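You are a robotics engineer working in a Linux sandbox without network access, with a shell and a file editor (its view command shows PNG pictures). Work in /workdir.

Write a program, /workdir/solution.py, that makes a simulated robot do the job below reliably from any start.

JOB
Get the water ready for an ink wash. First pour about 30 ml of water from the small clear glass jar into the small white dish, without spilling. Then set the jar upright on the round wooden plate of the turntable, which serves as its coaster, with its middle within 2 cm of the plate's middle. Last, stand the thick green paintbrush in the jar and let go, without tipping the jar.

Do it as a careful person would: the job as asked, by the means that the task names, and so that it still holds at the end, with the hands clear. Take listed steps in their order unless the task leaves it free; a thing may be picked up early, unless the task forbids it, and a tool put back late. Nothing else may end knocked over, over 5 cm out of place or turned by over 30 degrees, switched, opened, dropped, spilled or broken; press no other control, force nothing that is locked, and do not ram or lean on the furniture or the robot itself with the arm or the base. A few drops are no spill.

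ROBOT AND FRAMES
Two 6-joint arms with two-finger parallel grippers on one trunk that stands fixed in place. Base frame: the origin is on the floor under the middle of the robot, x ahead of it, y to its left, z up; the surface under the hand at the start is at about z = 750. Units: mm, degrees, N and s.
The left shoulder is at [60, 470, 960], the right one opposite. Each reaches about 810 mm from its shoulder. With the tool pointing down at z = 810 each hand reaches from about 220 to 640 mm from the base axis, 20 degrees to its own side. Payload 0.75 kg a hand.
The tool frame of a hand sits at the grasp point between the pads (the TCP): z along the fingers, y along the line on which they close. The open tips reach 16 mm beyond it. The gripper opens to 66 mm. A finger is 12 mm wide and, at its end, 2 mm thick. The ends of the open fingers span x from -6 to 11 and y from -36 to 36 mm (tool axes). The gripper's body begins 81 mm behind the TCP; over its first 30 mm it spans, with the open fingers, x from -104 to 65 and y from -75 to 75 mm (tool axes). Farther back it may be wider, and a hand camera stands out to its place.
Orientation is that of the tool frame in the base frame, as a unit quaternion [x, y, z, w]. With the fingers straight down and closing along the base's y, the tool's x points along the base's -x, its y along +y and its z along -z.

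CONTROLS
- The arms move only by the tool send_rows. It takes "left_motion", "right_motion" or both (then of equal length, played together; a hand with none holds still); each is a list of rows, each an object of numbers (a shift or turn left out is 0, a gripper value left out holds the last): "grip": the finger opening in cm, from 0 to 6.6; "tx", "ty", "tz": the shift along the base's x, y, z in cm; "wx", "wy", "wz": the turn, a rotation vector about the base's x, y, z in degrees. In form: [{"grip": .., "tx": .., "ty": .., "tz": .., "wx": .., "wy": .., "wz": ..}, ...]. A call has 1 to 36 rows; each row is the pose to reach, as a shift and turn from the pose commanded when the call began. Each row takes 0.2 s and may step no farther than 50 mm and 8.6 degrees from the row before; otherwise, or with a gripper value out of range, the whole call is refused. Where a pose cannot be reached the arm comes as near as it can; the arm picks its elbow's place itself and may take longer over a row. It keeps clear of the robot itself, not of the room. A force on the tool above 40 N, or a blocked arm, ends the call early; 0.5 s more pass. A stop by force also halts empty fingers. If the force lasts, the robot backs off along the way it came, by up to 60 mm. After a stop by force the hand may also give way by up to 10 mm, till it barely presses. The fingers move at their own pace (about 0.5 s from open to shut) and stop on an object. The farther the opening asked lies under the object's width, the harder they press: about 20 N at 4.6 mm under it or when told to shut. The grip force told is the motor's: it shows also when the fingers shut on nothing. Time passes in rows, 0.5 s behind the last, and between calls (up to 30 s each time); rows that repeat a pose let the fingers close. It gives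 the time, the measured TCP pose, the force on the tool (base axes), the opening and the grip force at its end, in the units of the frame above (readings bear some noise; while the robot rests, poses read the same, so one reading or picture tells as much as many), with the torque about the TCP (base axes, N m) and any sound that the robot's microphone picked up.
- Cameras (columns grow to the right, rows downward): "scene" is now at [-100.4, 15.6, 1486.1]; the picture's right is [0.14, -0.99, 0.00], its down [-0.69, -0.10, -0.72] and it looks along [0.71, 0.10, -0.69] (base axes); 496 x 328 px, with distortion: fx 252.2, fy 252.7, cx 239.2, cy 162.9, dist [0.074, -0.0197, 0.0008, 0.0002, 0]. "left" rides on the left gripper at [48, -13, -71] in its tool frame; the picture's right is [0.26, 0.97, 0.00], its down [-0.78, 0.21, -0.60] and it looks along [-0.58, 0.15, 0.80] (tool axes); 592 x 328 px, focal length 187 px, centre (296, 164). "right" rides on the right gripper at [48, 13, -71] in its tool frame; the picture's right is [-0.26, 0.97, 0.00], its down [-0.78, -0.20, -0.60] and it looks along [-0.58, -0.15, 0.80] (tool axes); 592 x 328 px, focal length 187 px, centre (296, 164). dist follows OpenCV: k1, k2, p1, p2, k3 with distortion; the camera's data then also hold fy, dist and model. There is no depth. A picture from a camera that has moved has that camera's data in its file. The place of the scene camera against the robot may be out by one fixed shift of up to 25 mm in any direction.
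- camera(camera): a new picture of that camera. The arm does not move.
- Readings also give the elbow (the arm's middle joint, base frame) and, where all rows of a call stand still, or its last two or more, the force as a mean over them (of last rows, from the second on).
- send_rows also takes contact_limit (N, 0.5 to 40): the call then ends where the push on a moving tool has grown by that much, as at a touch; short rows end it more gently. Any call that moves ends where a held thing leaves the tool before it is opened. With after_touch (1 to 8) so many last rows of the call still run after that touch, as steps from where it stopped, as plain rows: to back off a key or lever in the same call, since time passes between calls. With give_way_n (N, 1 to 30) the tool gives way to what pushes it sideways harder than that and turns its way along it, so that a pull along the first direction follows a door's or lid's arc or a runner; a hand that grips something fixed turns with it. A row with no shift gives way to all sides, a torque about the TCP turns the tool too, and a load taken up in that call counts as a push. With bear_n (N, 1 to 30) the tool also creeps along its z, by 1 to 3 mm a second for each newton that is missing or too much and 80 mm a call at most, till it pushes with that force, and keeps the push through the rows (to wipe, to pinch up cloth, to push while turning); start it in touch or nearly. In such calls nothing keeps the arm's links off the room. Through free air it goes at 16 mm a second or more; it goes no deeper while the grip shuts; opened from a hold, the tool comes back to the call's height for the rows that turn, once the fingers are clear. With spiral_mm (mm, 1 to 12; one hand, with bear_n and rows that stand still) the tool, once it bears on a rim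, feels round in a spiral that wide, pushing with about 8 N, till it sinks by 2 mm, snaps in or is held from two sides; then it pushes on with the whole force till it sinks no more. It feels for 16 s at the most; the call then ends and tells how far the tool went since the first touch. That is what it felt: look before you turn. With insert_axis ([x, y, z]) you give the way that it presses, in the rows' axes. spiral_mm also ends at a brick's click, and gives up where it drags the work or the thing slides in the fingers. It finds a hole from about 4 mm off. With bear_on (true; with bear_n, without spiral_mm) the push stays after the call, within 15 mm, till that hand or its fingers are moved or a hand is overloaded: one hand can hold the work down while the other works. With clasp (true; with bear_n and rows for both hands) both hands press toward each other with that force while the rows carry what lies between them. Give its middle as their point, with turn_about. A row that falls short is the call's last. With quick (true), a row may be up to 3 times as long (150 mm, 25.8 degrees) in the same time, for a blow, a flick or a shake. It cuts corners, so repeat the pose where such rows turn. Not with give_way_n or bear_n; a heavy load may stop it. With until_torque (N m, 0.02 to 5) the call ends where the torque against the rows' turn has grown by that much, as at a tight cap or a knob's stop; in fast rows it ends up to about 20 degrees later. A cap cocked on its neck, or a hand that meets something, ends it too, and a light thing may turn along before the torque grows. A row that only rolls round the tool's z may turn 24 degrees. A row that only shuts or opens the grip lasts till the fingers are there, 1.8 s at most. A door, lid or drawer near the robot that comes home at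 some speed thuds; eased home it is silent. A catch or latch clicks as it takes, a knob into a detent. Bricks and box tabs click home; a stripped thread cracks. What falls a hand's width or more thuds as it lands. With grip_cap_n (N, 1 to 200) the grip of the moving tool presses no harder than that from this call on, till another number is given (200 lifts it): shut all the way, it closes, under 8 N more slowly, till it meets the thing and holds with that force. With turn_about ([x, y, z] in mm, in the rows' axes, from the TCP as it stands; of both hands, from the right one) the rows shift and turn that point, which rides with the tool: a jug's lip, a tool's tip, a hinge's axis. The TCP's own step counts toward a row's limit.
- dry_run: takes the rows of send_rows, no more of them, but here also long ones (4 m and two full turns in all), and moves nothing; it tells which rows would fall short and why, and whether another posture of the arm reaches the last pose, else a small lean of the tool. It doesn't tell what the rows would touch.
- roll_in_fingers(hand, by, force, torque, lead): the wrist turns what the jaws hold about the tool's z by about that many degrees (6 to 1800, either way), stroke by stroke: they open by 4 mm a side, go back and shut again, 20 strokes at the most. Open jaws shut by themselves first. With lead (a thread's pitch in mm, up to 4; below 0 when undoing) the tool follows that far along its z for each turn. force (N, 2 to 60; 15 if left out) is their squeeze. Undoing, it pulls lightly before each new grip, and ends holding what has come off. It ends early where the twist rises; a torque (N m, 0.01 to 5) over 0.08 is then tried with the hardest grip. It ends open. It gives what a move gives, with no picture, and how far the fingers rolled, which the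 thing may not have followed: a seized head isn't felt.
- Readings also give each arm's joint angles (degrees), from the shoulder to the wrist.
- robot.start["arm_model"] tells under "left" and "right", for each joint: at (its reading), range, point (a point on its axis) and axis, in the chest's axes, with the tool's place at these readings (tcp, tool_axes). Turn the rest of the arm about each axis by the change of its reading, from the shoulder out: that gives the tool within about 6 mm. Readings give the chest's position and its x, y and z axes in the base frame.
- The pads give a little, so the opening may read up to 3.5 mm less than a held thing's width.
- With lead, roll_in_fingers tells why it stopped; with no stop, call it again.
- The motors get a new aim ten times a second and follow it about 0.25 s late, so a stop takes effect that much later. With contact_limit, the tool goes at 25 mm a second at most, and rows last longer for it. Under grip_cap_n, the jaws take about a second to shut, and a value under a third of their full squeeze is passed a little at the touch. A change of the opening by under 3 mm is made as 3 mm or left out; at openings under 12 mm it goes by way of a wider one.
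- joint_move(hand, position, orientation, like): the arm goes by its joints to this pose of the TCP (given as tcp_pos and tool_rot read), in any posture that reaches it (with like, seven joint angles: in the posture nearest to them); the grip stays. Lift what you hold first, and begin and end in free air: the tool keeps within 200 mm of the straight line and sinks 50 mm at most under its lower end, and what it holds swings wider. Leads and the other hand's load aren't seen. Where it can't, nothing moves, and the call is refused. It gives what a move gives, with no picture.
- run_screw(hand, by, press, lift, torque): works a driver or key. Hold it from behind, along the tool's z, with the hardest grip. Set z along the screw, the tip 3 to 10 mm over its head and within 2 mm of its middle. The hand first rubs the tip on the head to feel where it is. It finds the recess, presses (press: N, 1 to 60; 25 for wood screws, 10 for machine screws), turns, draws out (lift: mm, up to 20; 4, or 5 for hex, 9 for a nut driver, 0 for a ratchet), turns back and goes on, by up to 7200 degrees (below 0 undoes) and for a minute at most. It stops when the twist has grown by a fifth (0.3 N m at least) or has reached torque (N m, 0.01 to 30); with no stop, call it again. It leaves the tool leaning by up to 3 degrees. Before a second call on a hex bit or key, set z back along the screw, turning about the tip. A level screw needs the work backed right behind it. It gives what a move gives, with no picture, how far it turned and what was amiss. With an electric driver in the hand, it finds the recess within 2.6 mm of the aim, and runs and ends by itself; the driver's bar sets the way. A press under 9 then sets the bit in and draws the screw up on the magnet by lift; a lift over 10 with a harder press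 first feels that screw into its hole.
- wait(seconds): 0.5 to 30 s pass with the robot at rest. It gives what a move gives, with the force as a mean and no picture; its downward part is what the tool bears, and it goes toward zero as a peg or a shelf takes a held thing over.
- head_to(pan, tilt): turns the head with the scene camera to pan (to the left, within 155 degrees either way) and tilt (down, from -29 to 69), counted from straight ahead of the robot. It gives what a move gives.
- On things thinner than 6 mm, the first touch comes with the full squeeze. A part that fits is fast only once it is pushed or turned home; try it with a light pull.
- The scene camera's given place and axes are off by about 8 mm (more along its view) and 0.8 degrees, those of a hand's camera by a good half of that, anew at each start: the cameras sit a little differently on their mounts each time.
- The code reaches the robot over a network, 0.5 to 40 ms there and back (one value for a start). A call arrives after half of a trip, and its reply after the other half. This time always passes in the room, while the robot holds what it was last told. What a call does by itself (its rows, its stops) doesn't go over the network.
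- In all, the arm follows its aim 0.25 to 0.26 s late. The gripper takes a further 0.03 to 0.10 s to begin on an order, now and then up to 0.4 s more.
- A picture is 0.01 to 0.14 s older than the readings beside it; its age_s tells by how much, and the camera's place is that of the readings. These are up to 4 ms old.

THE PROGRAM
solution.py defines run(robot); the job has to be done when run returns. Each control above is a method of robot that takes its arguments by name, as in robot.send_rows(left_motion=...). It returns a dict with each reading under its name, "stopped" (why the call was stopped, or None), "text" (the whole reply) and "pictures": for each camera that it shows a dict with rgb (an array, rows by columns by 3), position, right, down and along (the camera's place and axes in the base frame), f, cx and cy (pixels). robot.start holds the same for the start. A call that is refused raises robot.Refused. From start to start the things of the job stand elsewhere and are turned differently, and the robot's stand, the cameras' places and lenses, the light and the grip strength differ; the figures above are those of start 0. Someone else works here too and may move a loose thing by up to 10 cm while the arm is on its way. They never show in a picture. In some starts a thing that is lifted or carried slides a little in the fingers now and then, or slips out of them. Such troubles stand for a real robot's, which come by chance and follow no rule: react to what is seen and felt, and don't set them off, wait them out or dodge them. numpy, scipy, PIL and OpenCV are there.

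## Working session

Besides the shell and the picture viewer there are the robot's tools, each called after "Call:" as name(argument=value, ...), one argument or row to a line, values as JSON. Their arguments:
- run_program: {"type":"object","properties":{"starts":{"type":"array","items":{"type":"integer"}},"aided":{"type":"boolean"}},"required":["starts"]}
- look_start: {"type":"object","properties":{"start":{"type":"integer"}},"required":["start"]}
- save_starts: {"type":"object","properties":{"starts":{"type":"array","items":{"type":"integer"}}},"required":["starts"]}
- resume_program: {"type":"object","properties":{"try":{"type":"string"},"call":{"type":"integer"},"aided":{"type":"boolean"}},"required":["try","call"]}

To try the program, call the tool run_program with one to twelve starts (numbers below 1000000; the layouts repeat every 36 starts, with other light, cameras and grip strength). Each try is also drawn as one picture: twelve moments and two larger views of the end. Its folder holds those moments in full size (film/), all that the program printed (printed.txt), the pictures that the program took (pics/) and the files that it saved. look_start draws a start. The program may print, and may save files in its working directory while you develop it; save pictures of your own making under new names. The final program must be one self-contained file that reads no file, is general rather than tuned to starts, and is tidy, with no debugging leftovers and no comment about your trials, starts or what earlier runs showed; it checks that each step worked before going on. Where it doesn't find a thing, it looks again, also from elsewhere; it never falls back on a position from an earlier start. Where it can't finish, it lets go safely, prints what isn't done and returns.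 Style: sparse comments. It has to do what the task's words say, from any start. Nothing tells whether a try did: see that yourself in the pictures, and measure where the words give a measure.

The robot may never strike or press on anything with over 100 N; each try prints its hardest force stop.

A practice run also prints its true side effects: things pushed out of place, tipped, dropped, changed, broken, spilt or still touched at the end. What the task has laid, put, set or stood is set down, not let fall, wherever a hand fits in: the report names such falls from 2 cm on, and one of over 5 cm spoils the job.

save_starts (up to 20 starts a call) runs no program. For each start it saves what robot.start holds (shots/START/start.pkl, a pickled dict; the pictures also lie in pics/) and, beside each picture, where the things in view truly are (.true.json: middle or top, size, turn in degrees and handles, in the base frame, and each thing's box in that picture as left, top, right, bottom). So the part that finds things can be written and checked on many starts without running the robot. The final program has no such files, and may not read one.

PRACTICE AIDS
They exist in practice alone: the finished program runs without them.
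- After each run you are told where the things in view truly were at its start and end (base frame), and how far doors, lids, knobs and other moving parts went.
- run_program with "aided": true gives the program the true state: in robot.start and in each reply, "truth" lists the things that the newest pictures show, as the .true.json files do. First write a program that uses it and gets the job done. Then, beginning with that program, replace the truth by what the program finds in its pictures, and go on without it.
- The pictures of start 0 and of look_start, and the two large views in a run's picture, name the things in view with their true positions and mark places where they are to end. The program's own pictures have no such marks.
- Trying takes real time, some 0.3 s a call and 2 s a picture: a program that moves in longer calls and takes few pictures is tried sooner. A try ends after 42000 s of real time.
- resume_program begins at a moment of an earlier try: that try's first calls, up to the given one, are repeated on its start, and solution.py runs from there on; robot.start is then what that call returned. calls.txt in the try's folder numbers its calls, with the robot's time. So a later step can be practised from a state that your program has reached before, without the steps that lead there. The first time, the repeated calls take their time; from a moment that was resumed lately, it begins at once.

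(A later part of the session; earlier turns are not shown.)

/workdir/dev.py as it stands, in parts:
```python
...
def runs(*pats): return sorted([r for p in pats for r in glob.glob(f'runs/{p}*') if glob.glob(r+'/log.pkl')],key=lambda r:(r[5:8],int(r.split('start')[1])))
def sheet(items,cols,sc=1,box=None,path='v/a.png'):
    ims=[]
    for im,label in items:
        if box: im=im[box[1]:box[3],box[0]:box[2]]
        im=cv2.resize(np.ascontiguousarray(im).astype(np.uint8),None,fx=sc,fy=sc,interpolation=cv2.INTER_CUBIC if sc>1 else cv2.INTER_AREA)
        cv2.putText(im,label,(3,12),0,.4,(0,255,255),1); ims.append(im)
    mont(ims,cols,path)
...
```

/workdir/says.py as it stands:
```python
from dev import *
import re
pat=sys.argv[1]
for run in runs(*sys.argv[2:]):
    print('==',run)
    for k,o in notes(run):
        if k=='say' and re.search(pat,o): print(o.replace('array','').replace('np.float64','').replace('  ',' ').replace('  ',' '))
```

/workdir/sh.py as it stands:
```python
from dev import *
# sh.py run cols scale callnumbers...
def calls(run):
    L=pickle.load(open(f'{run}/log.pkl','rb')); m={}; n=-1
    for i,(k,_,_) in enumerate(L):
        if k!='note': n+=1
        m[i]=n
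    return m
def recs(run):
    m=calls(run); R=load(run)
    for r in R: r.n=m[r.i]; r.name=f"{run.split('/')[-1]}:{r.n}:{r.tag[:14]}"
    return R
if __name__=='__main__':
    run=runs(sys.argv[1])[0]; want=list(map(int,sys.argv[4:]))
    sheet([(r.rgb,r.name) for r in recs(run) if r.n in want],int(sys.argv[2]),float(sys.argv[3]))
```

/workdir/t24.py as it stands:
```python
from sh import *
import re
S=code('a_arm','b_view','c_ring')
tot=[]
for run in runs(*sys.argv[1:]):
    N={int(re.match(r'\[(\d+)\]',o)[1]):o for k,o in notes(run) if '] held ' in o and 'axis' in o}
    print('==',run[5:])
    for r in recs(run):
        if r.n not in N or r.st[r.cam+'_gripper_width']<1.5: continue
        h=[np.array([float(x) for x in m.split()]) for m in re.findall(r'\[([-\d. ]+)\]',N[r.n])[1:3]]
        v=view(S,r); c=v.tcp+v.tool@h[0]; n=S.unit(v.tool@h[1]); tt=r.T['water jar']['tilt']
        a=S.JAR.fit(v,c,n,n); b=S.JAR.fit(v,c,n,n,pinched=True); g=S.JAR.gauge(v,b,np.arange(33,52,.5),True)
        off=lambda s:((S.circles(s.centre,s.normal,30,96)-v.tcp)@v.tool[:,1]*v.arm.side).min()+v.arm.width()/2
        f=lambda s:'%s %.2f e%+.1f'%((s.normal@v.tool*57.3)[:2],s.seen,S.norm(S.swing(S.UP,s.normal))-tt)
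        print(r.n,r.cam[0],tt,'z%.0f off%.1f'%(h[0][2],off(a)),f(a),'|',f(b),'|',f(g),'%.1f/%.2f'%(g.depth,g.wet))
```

View /workdir/v/a.png

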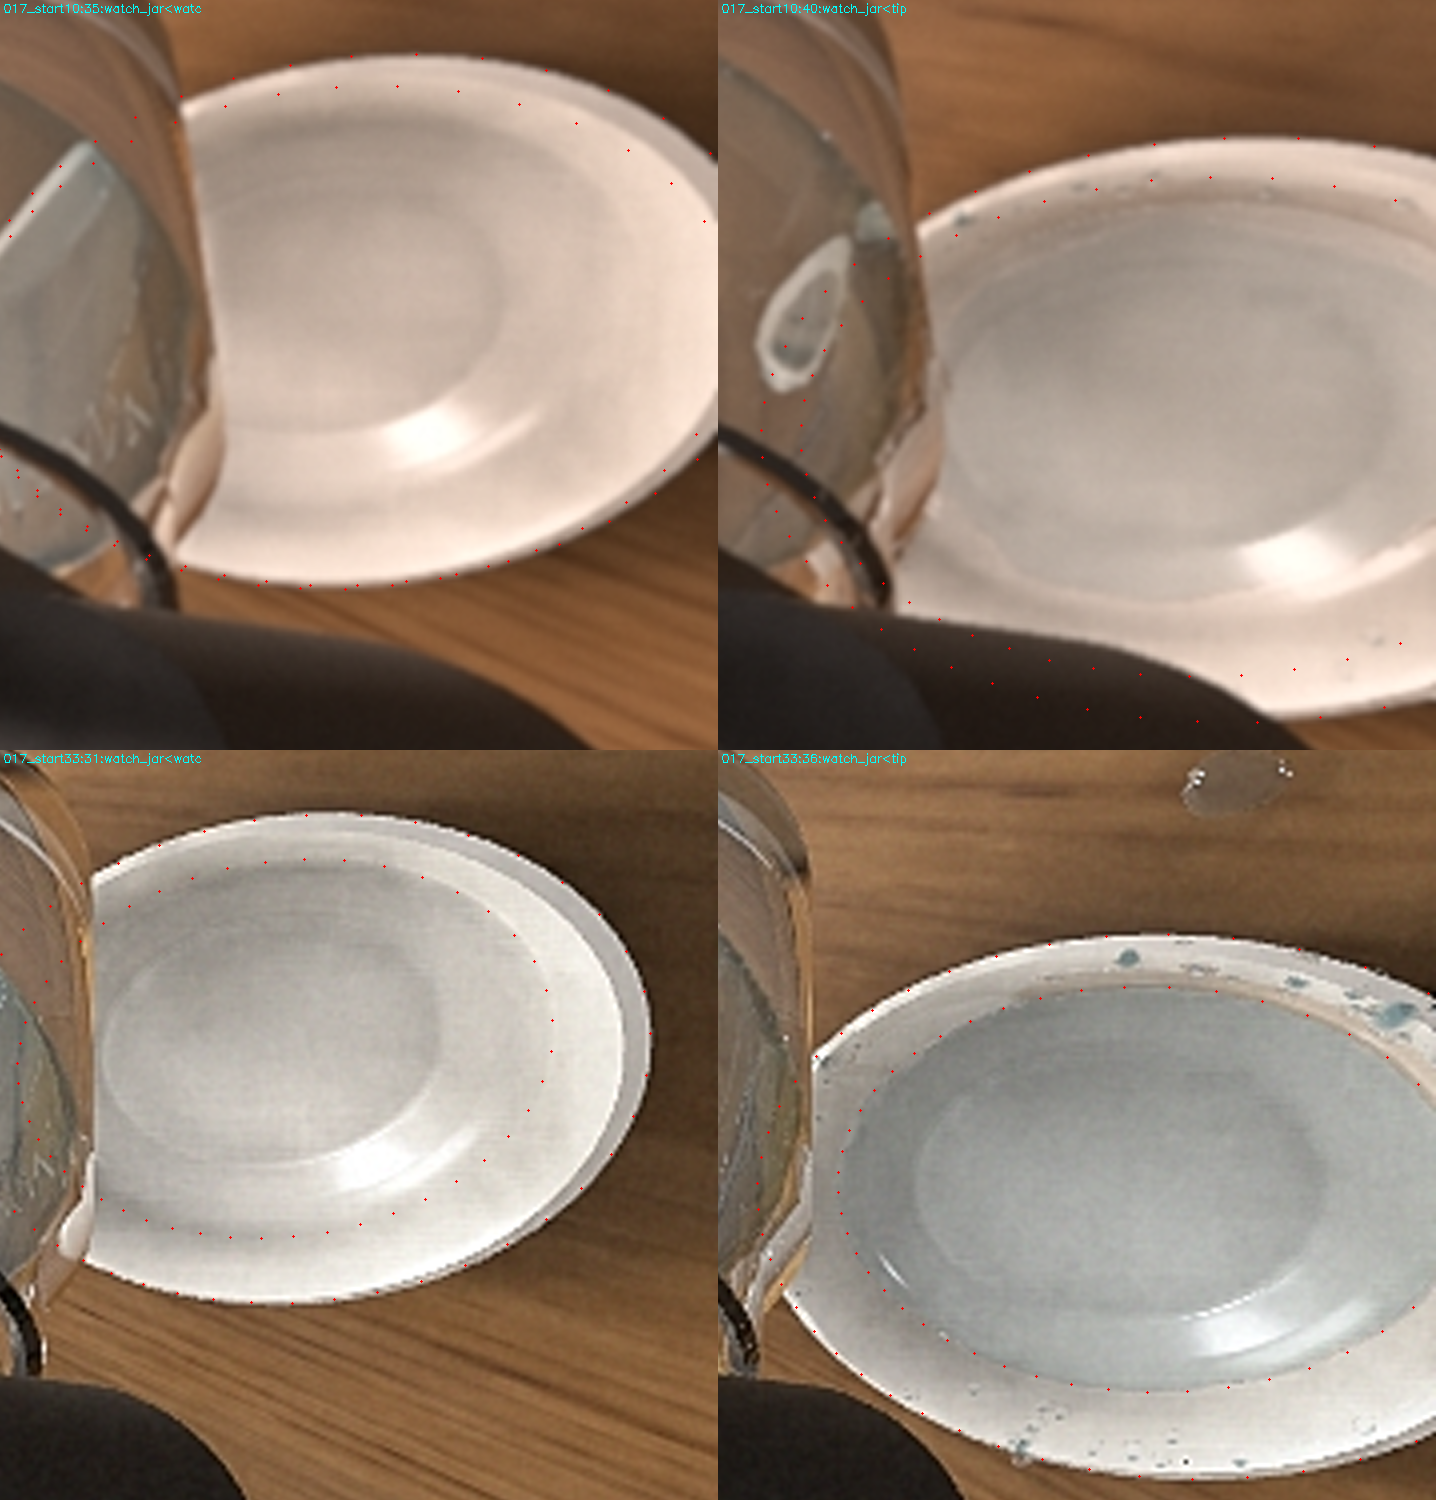

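```bash
cd /workdir && python3 t24.py 016 017 2>&1 | cut -c1-150
```

```text
== 016_start5
27 l 1 z-5 off-0.3 [-29.1 -15.8] 0.56 e+0.0 | [-29.2 -15.8] 0.56 e+0.1 | [-28.4 -15.3] 0.52 e-0.9 40.8/0.54
31 l 3 z13 off1.9 [-30.5 -13. ] 0.85 e+0.3 | [-30.2 -11.9] 0.78 e+0.8 | [-30.3 -11.9] 0.78 e+0.8 40.5/0.61
36 l 20 z25 off-0.7 [-29.5   8.5] 0.80 e+1.6 | [-29.7   8.3] 0.81 e+1.4 | [-29.9   7. ] 0.78 e+0.1 40.2/0.54
== 016_start10
27 l 1 z-9 off-2.1 [-21.4 -16. ] 0.49 e+1.3 | [-23.3 -16.3] 0.45 e+0.6 | [-21.  -16.6] 0.43 e+2.0 43.7/0.62
30 l 1 z-11 off-2.7 [-20.6 -15.6] 0.47 e+0.9 | [-22.3 -16.6] 0.47 e+1.1 | [-21.4 -16.1] 0.45 e+0.7 42.2/0.68
33 l 1 z-10 off-3.4 [-20.8 -14.3] 0.49 e+0.3 | [-23.7 -15. ] 0.47 e+1.2 | [-21.6 -15.2] 0.43 e-0.8 42.1/0.65
35 l 38 z-6 off-0.2 [-22.2 -14.4] 0.56 e+0.9 | [-22.  -14.3] 0.56 e+1.1 | [-22. -14.] 0.56 e+1.3 43.5/0.38
37 l 45 z-7 off-1.3 [-20.7 -14.4] 0.52 e+0.7 | [-21.6 -15. ] 0.52 e+0.1 | [-21.7 -14.9] 0.54 e+0.2 38.1/0.44
== 016_start19
29 l 1 z-3 off-0.1 [-24.2 -13. ] 0.73 e+1.2 | [-24.3 -13. ] 0.73 e+1.3 | [-22.8 -13.7] 0.64 e+0.3 40.4/0.65
32 l 5 z-2 off0.2 [-24.9  -8.9] 0.80 e+1.3 | [-25.   -8.8] 0.80 e+1.3 | [-23.6  -9.1] 0.76 e+0.7 39.7/0.56
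35 l 2 z-1 off0.4 [-24.5  -8.8] 0.76 e-1.6 | [-25.   -8.7] 0.76 e-1.7 | [-23.8  -8.9] 0.75 e-0.8 39.4/0.58
37 l 42 z-1 off0.6 [-24.1  -9. ] 0.75 e+0.0 | [-24.4  -8.9] 0.76 e+0.1 | [-22.2  -8.8] 0.57 e+0.3 41.4/0.55
39 l 46 z-1 off0.5 [-24.4  -9. ] 0.75 e+0.7 | [-24.7  -9. ] 0.73 e+0.7 | [-25.   -8.4] 0.73 e+1.3 38.8/0.45
41 l 49 z-1 off0.5 [-24.2  -9.2] 0.73 e+0.6 | [-24.5  -9.1] 0.75 e+0.7 | [-24.2  -8.1] 0.66 e+1.7 38.0/0.36
42 l 49 z-1 off0.4 [-24.7  -9. ] 0.80 e+0.8 | [-24.8  -9. ] 0.80 e+0.8 | [-23.6  -9.6] 0.73 e+0.2 36.0/0.46
46 l 12 z6 off1.3 [-17.4  -0.3] 0.90 e+0.1 | [-17.7  -0.3] 0.89 e+0.0 | [-16.9  -0.2] 0.90 e+0.6 40.6/0.52
78 r 2 z-10 off-0.9 [-26.   16.9] 0.57 e+0.1 | [-25.5  17.5] 0.57 e+0.7 | [-26.7  16.2] 0.57 e-0.4 36.0/0.50
81 r 2 z-10 off-1.2 [-26.   17.2] 0.57 e+1.0 | [-25.6  17.7] 0.56 e+1.3 | [-26.6  16.3] 0.56 e+0.8 35.6/0.55
85 r 12 z4 off0.4 [-26.5   6.1] 0.64 e-0.4 | [-26.8   6. ] 0.64 e-0.3 | [-26.3   6.4] 0.63 e-0.7 39.7/0.58
== 016_start33
25 l 1 z-7 off-0.4 [-24.2 -15.7] 0.66 e+0.4 | [-24.2 -15.7] 0.66 e+0.4 | [-24.  -14.4] 0.57 e-0.3 38.1/0.54
27 l 1 z-7 off-0.3 [-24.6 -15.4] 0.63 e+0.7 | [-24.6 -15.4] 0.63 e+0.7 | [-24.  -14.6] 0.57 e-0.2 38.5/0.53
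30 l 1 z-7 off-0.6 [-24.  -15.5] 0.68 e-0.9 | [-23.9 -15.3] 0.69 e-0.9 | [-23.  -15.2] 0.68 e+0.0 40.7/0.66
32 l 40 z-8 off-0.5 [-23.8 -16.2] 0.66 e-1.0 | [-23.8 -16.2] 0.66 e-1.0 | [-23.1 -15.7] 0.66 e-0.5 37.2/0.70
34 l 46 z-7 off-0.7 [-24.4 -15.9] 0.64 e-0.3 | [-24.4 -15.7] 0.61 e-0.1 | [-23.3 -16. ] 0.63 e-0.5 35.6/0.50
36 l 49 z-8 off-0.7 [-23.8 -16.3] 0.66 e-0.7 | [-23.7 -16.6] 0.63 e-0.9 | [-23.3 -16.1] 0.63 e-0.5 35.1/0.45
37 l 49 z-8 off-0.8 [-24.1 -16.3] 0.68 e-0.6 | [-24.  -16.4] 0.68 e-0.8 | [-23.9 -16.3] 0.68 e-0.7 32.9/0.36
42 l 1 z-8 off-0.4 [-23.  -16.3] 0.64 e-0.1 | [-23.1 -16.3] 0.63 e-0.1 | [-22.6 -15.7] 0.66 e+0.6 40.8/0.46
77 r 1 z-7 off-0.7 [-23.4  15.1] 0.49 e-0.5 | [-23.3  15.2] 0.50 e-0.6 | [-23.   15.3] 0.47 e-0.8 39.0/0.54
79 r 1 z-8 off-1.2 [-23.9  14.3] 0.45 e+0.3 | [-23.5  14.8] 0.47 e-0.2 | [-23.1  15.3] 0.50 e-0.4 38.6/0.52
82 r 2 z-8 off-0.9 [-23.7  13.7] 0.47 e-1.3 | [-23.6  14.1] 0.50 e-1.3 | [-23.2  14.5] 0.45 e-0.8 37.9/0.57
== 017_start10
27 l 2 z-10 off-2.6 [-22.5 -15.8] 0.43 e-1.0 | [-23.6 -16.8] 0.43 e-0.0 | [-21.  -17.3] 0.42 e+1.1 43.8/0.57
30 l 2 z-12 off-4.6 [-22.1 -14.8] 0.45 e-1.2 | [-24.  -16.7] 0.45 e+0.5 | [-21.5 -17.2] 0.43 e+0.6 42.5/0.63
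35 l 27 z-11 off-1.3 [-22.2 -17.8] 0.47 e-1.5 | [-22.5 -18.5] 0.49 e-2.4 | [-22.3 -17.5] 0.49 e-1.3 40.8/0.43
37 l 44 z-11 off-3.4 [-22.7 -15.1] 0.47 e+1.5 | [-24.7 -16.5] 0.47 e+0.2 | [-23.6 -17.6] 0.47 e-1.0 35.1/0.59
40 l 34 z-11 off-1.3 [-22.9 -16.9] 0.50 e+0.1 | [-23.7 -17.2] 0.47 e-0.2 | [-23.1 -17.5] 0.49 e-0.6 41.7/0.61
45 l 1 z-11 off-3.3 [-20.8 -15.7] 0.50 e+0.9 | [-23.3 -16.7] 0.50 e+0.2 | [-23.6 -15.8] 0.52 e+0.5 48.2/0.46
88 r 2 z-8 off-2.1 [-24.3  14.2] 0.36 e-0.5 | [-25.9  14.4] 0.36 e+1.3 | [-24.1  15.7] 0.40 e-0.3 43.0/0.52
91 r 2 z-10 off-7.4 [-23.4  10.6] 0.40 e+2.1 | [-26.   14.4] 0.38 e+1.9 | [-24.3  15.3] 0.40 e+0.2 41.8/0.45
113 r 3 z-14 off-5.3 [-23.3  14.2] 0.28 e-2.6 | [-25.8  16.1] 0.28 e+0.5 | [-25.   15.9] 0.30 e-0.4 39.8/0.55
115 r 3 z-14 off-6.3 [-23.1  13.3] 0.26 e-1.7 | [-25.8  16. ] 0.30 e+1.3 | [-25.4  15.6] 0.30 e+0.7 38.7/0.57
141 r 2 z-15 off-7.6 [-20.2   9.9] 0.35 e+4.2 | [-23.2  13.6] 0.31 e-0.8 | [-25.8  14.4] 0.30 e+0.8 39.7/0.55
143 r 2 z-15 off-7.0 [-21.2   9.1] 0.30 e+3.9 | [-25.1  12.7] 0.30 e+1.4 | [-25.9  14.4] 0.33 e+1.9 39.9/0.54
== 017_start33
25 l 2 z-9 off-0.3 [-23.5 -17.4] 0.68 e+0.8 | [-23.5 -17.3] 0.68 e+0.8 | [-23.2 -15.8] 0.56 e-0.9 39.1/0.71
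27 l 2 z-8 off-0.5 [-24.4 -16.2] 0.66 e+0.2 | [-24.6 -16.1] 0.64 e+0.3 | [-23.8 -15.4] 0.56 e-1.0 38.1/0.71
31 l 28 z-10 off-0.0 [-22.2 -18. ] 0.71 e-2.1 | [-22.3 -17.9] 0.71 e-2.0 | [-22.5 -16.8] 0.69 e-0.8 40.4/0.59
33 l 45 z-10 off-0.4 [-22.9 -18.2] 0.71 e-1.7 | [-22.9 -18.2] 0.71 e-1.7 | [-23.2 -17.2] 0.71 e-0.7 34.3/0.54
36 l 36 z-10 off-0.0 [-22.2 -18.7] 0.73 e-1.5 | [-22.2 -18.5] 0.73 e-1.4 | [-23.  -17.5] 0.69 e-0.3 44.7/0.55
39 l 2 z-9 off-0.6 [-23.  -16.8] 0.66 e+0.0 | [-23.  -16.9] 0.66 e-0.1 | [-22.3 -16.3] 0.64 e+0.5 49.9/0.50
42 l 1 z-9 off-0.3 [-22.3 -17.2] 0.68 e-1.0 | [-22.3 -17.2] 0.68 e-1.0 | [-22.  -16.3] 0.64 e+0.0 50.3/0.35
83 r 3 z-9 off-0.9 [-25.4  16.4] 0.49 e-0.1 | [-25.2  16.1] 0.47 e-0.6 | [-25.9  16.3] 0.49 e+0.3 39.7/0.62
85 r 3 z-10 off-0.8 [-25.   16.3] 0.45 e+0.1 | [-25.1  16.4] 0.50 e+0.2 | [-23.7  16.2] 0.45 e-1.1 45.1/0.62
```

```bash
cd /workdir && rm -f v/a.png && python3 -c "
from sh import *
it=[]
for run,ns in zip(runs('017'),((155,157,159,162),(99,101,105,107))):
    print(run,[(r.n,r.cam[0],r.tag[:10]) for r in recs(run)][60:75] if '10' in run[-2:] else '')
    for r in recs(run):
        if r.n in ns: it.append((r.rgb,r.name))
sheet(it,4,1.15,(100,0,480,328))
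"; python3 says.py 'brush|aside|hang|low|end|width|down' 017_start10 | tail -22 | cut -c1-200
```

```text
runs/017_start10 [(169, 'r', 'take_brush'), (173, 'r', 'take_brush'), (187, 'l', 'place_brus'), (190, 'l', 'place_brus'), (192, 'l', 'place_brus'), (195, 'l', 'place_brus')]
runs/017_start33 
== runs/017_start10
[50] down [-1.4 -1.8 -1. ] 7.87
[99] down [0.1 1.2 5. ] 7.33
[121] down [-0.4 1.5 5.7] 7.24
[149] down [1.2 1.3 8. ] 6.94
[155] brush (([ 470.9, -292.2, 757. ]), ([57.2, -2.7, 0. ])) [470.0, -300.0, 756.0]
[157] brush (([ 470.6, -290.3, 757. ]), ([57.2, -2.8, 0. ])) [470.0, -300.0, 756.0]
[159] brush None [470.0, -300.0, 756.0]
[162] brush (([ 471. , -291.5, 757. ]), ([57.2, -2.8, 0. ])) [470.0, -300.0, 756.0]
[164] brush (([ 470.1, -290.4, 757. ]), ([57.2, -2.8, 0. ])) [470.0, -300.0, 756.0]
[166] brush (([ 470. , -291.2, 757. ]), ([57.2, -2.5, 0. ])) [470.0, -300.0, 756.0]
[169] aside -3.10 [57.2 -2.4 0. ] [ 0. -0.3 -0.1]
[173] aside -0.63 [57.3 -2.4 0. ] [-3.2 -3.7 -4.1]
[181] down [ 4.5 0.7 -5.3] 3.26
[183] width 9.30
[187] hang [ -1.6 -5.3 -14.3] [-1.1 0.3 -0. ] [[476.0, -130.0, 1008.0], 10, [912.0, 1103.0]] [472.0, -160.0, 839.0]
[190] hang [-0.1 -0.5 0.1] [-1.2 0.4 -0. ] [[475.0, -136.0, 994.0], 10, [899.0, 1090.0]] [472.0, -160.0, 839.0]
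[192] low [[466.0, -154.0, 897.0], 10, [802.0, 992.0]]
[195] end [[479.0, -143.0, 880.0], 31, [794.0, 967.0]]
```

View /workdir/v/a.png

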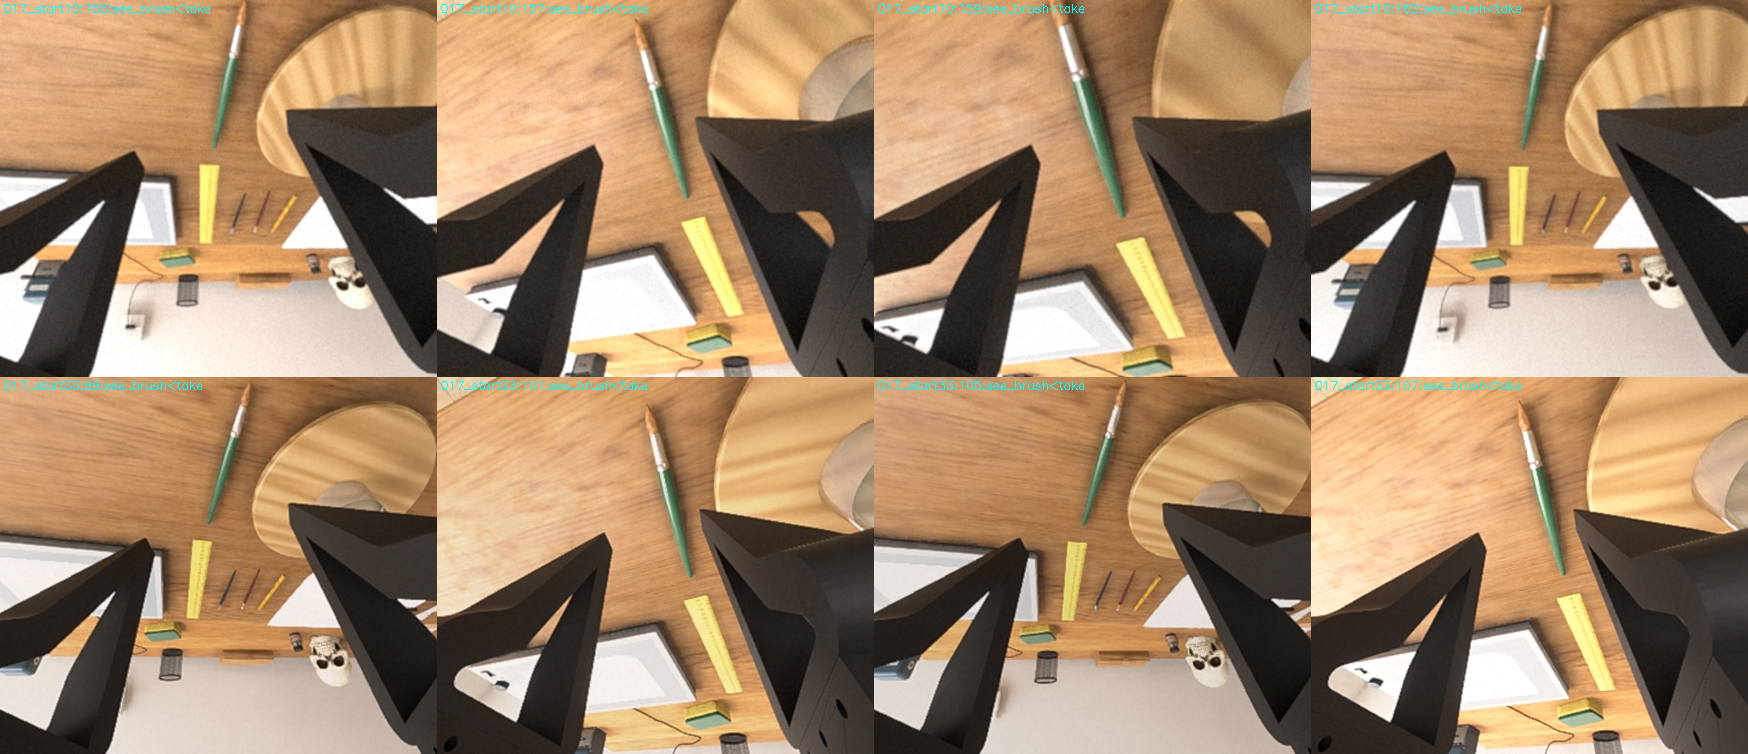

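```bash
cd /workdir && rm -f v/a.png && python3 sh.py 017_start10 3 1 173 187 190 192 195 153; cat runs/017_start10/printed.txt | tail -5
```

```text
depth r [43.8 44.7 45.5]
depth r [44.3 44.4 44.4]
recover at 185
depth r [43.8 44.  44.9]
recover at 253
```

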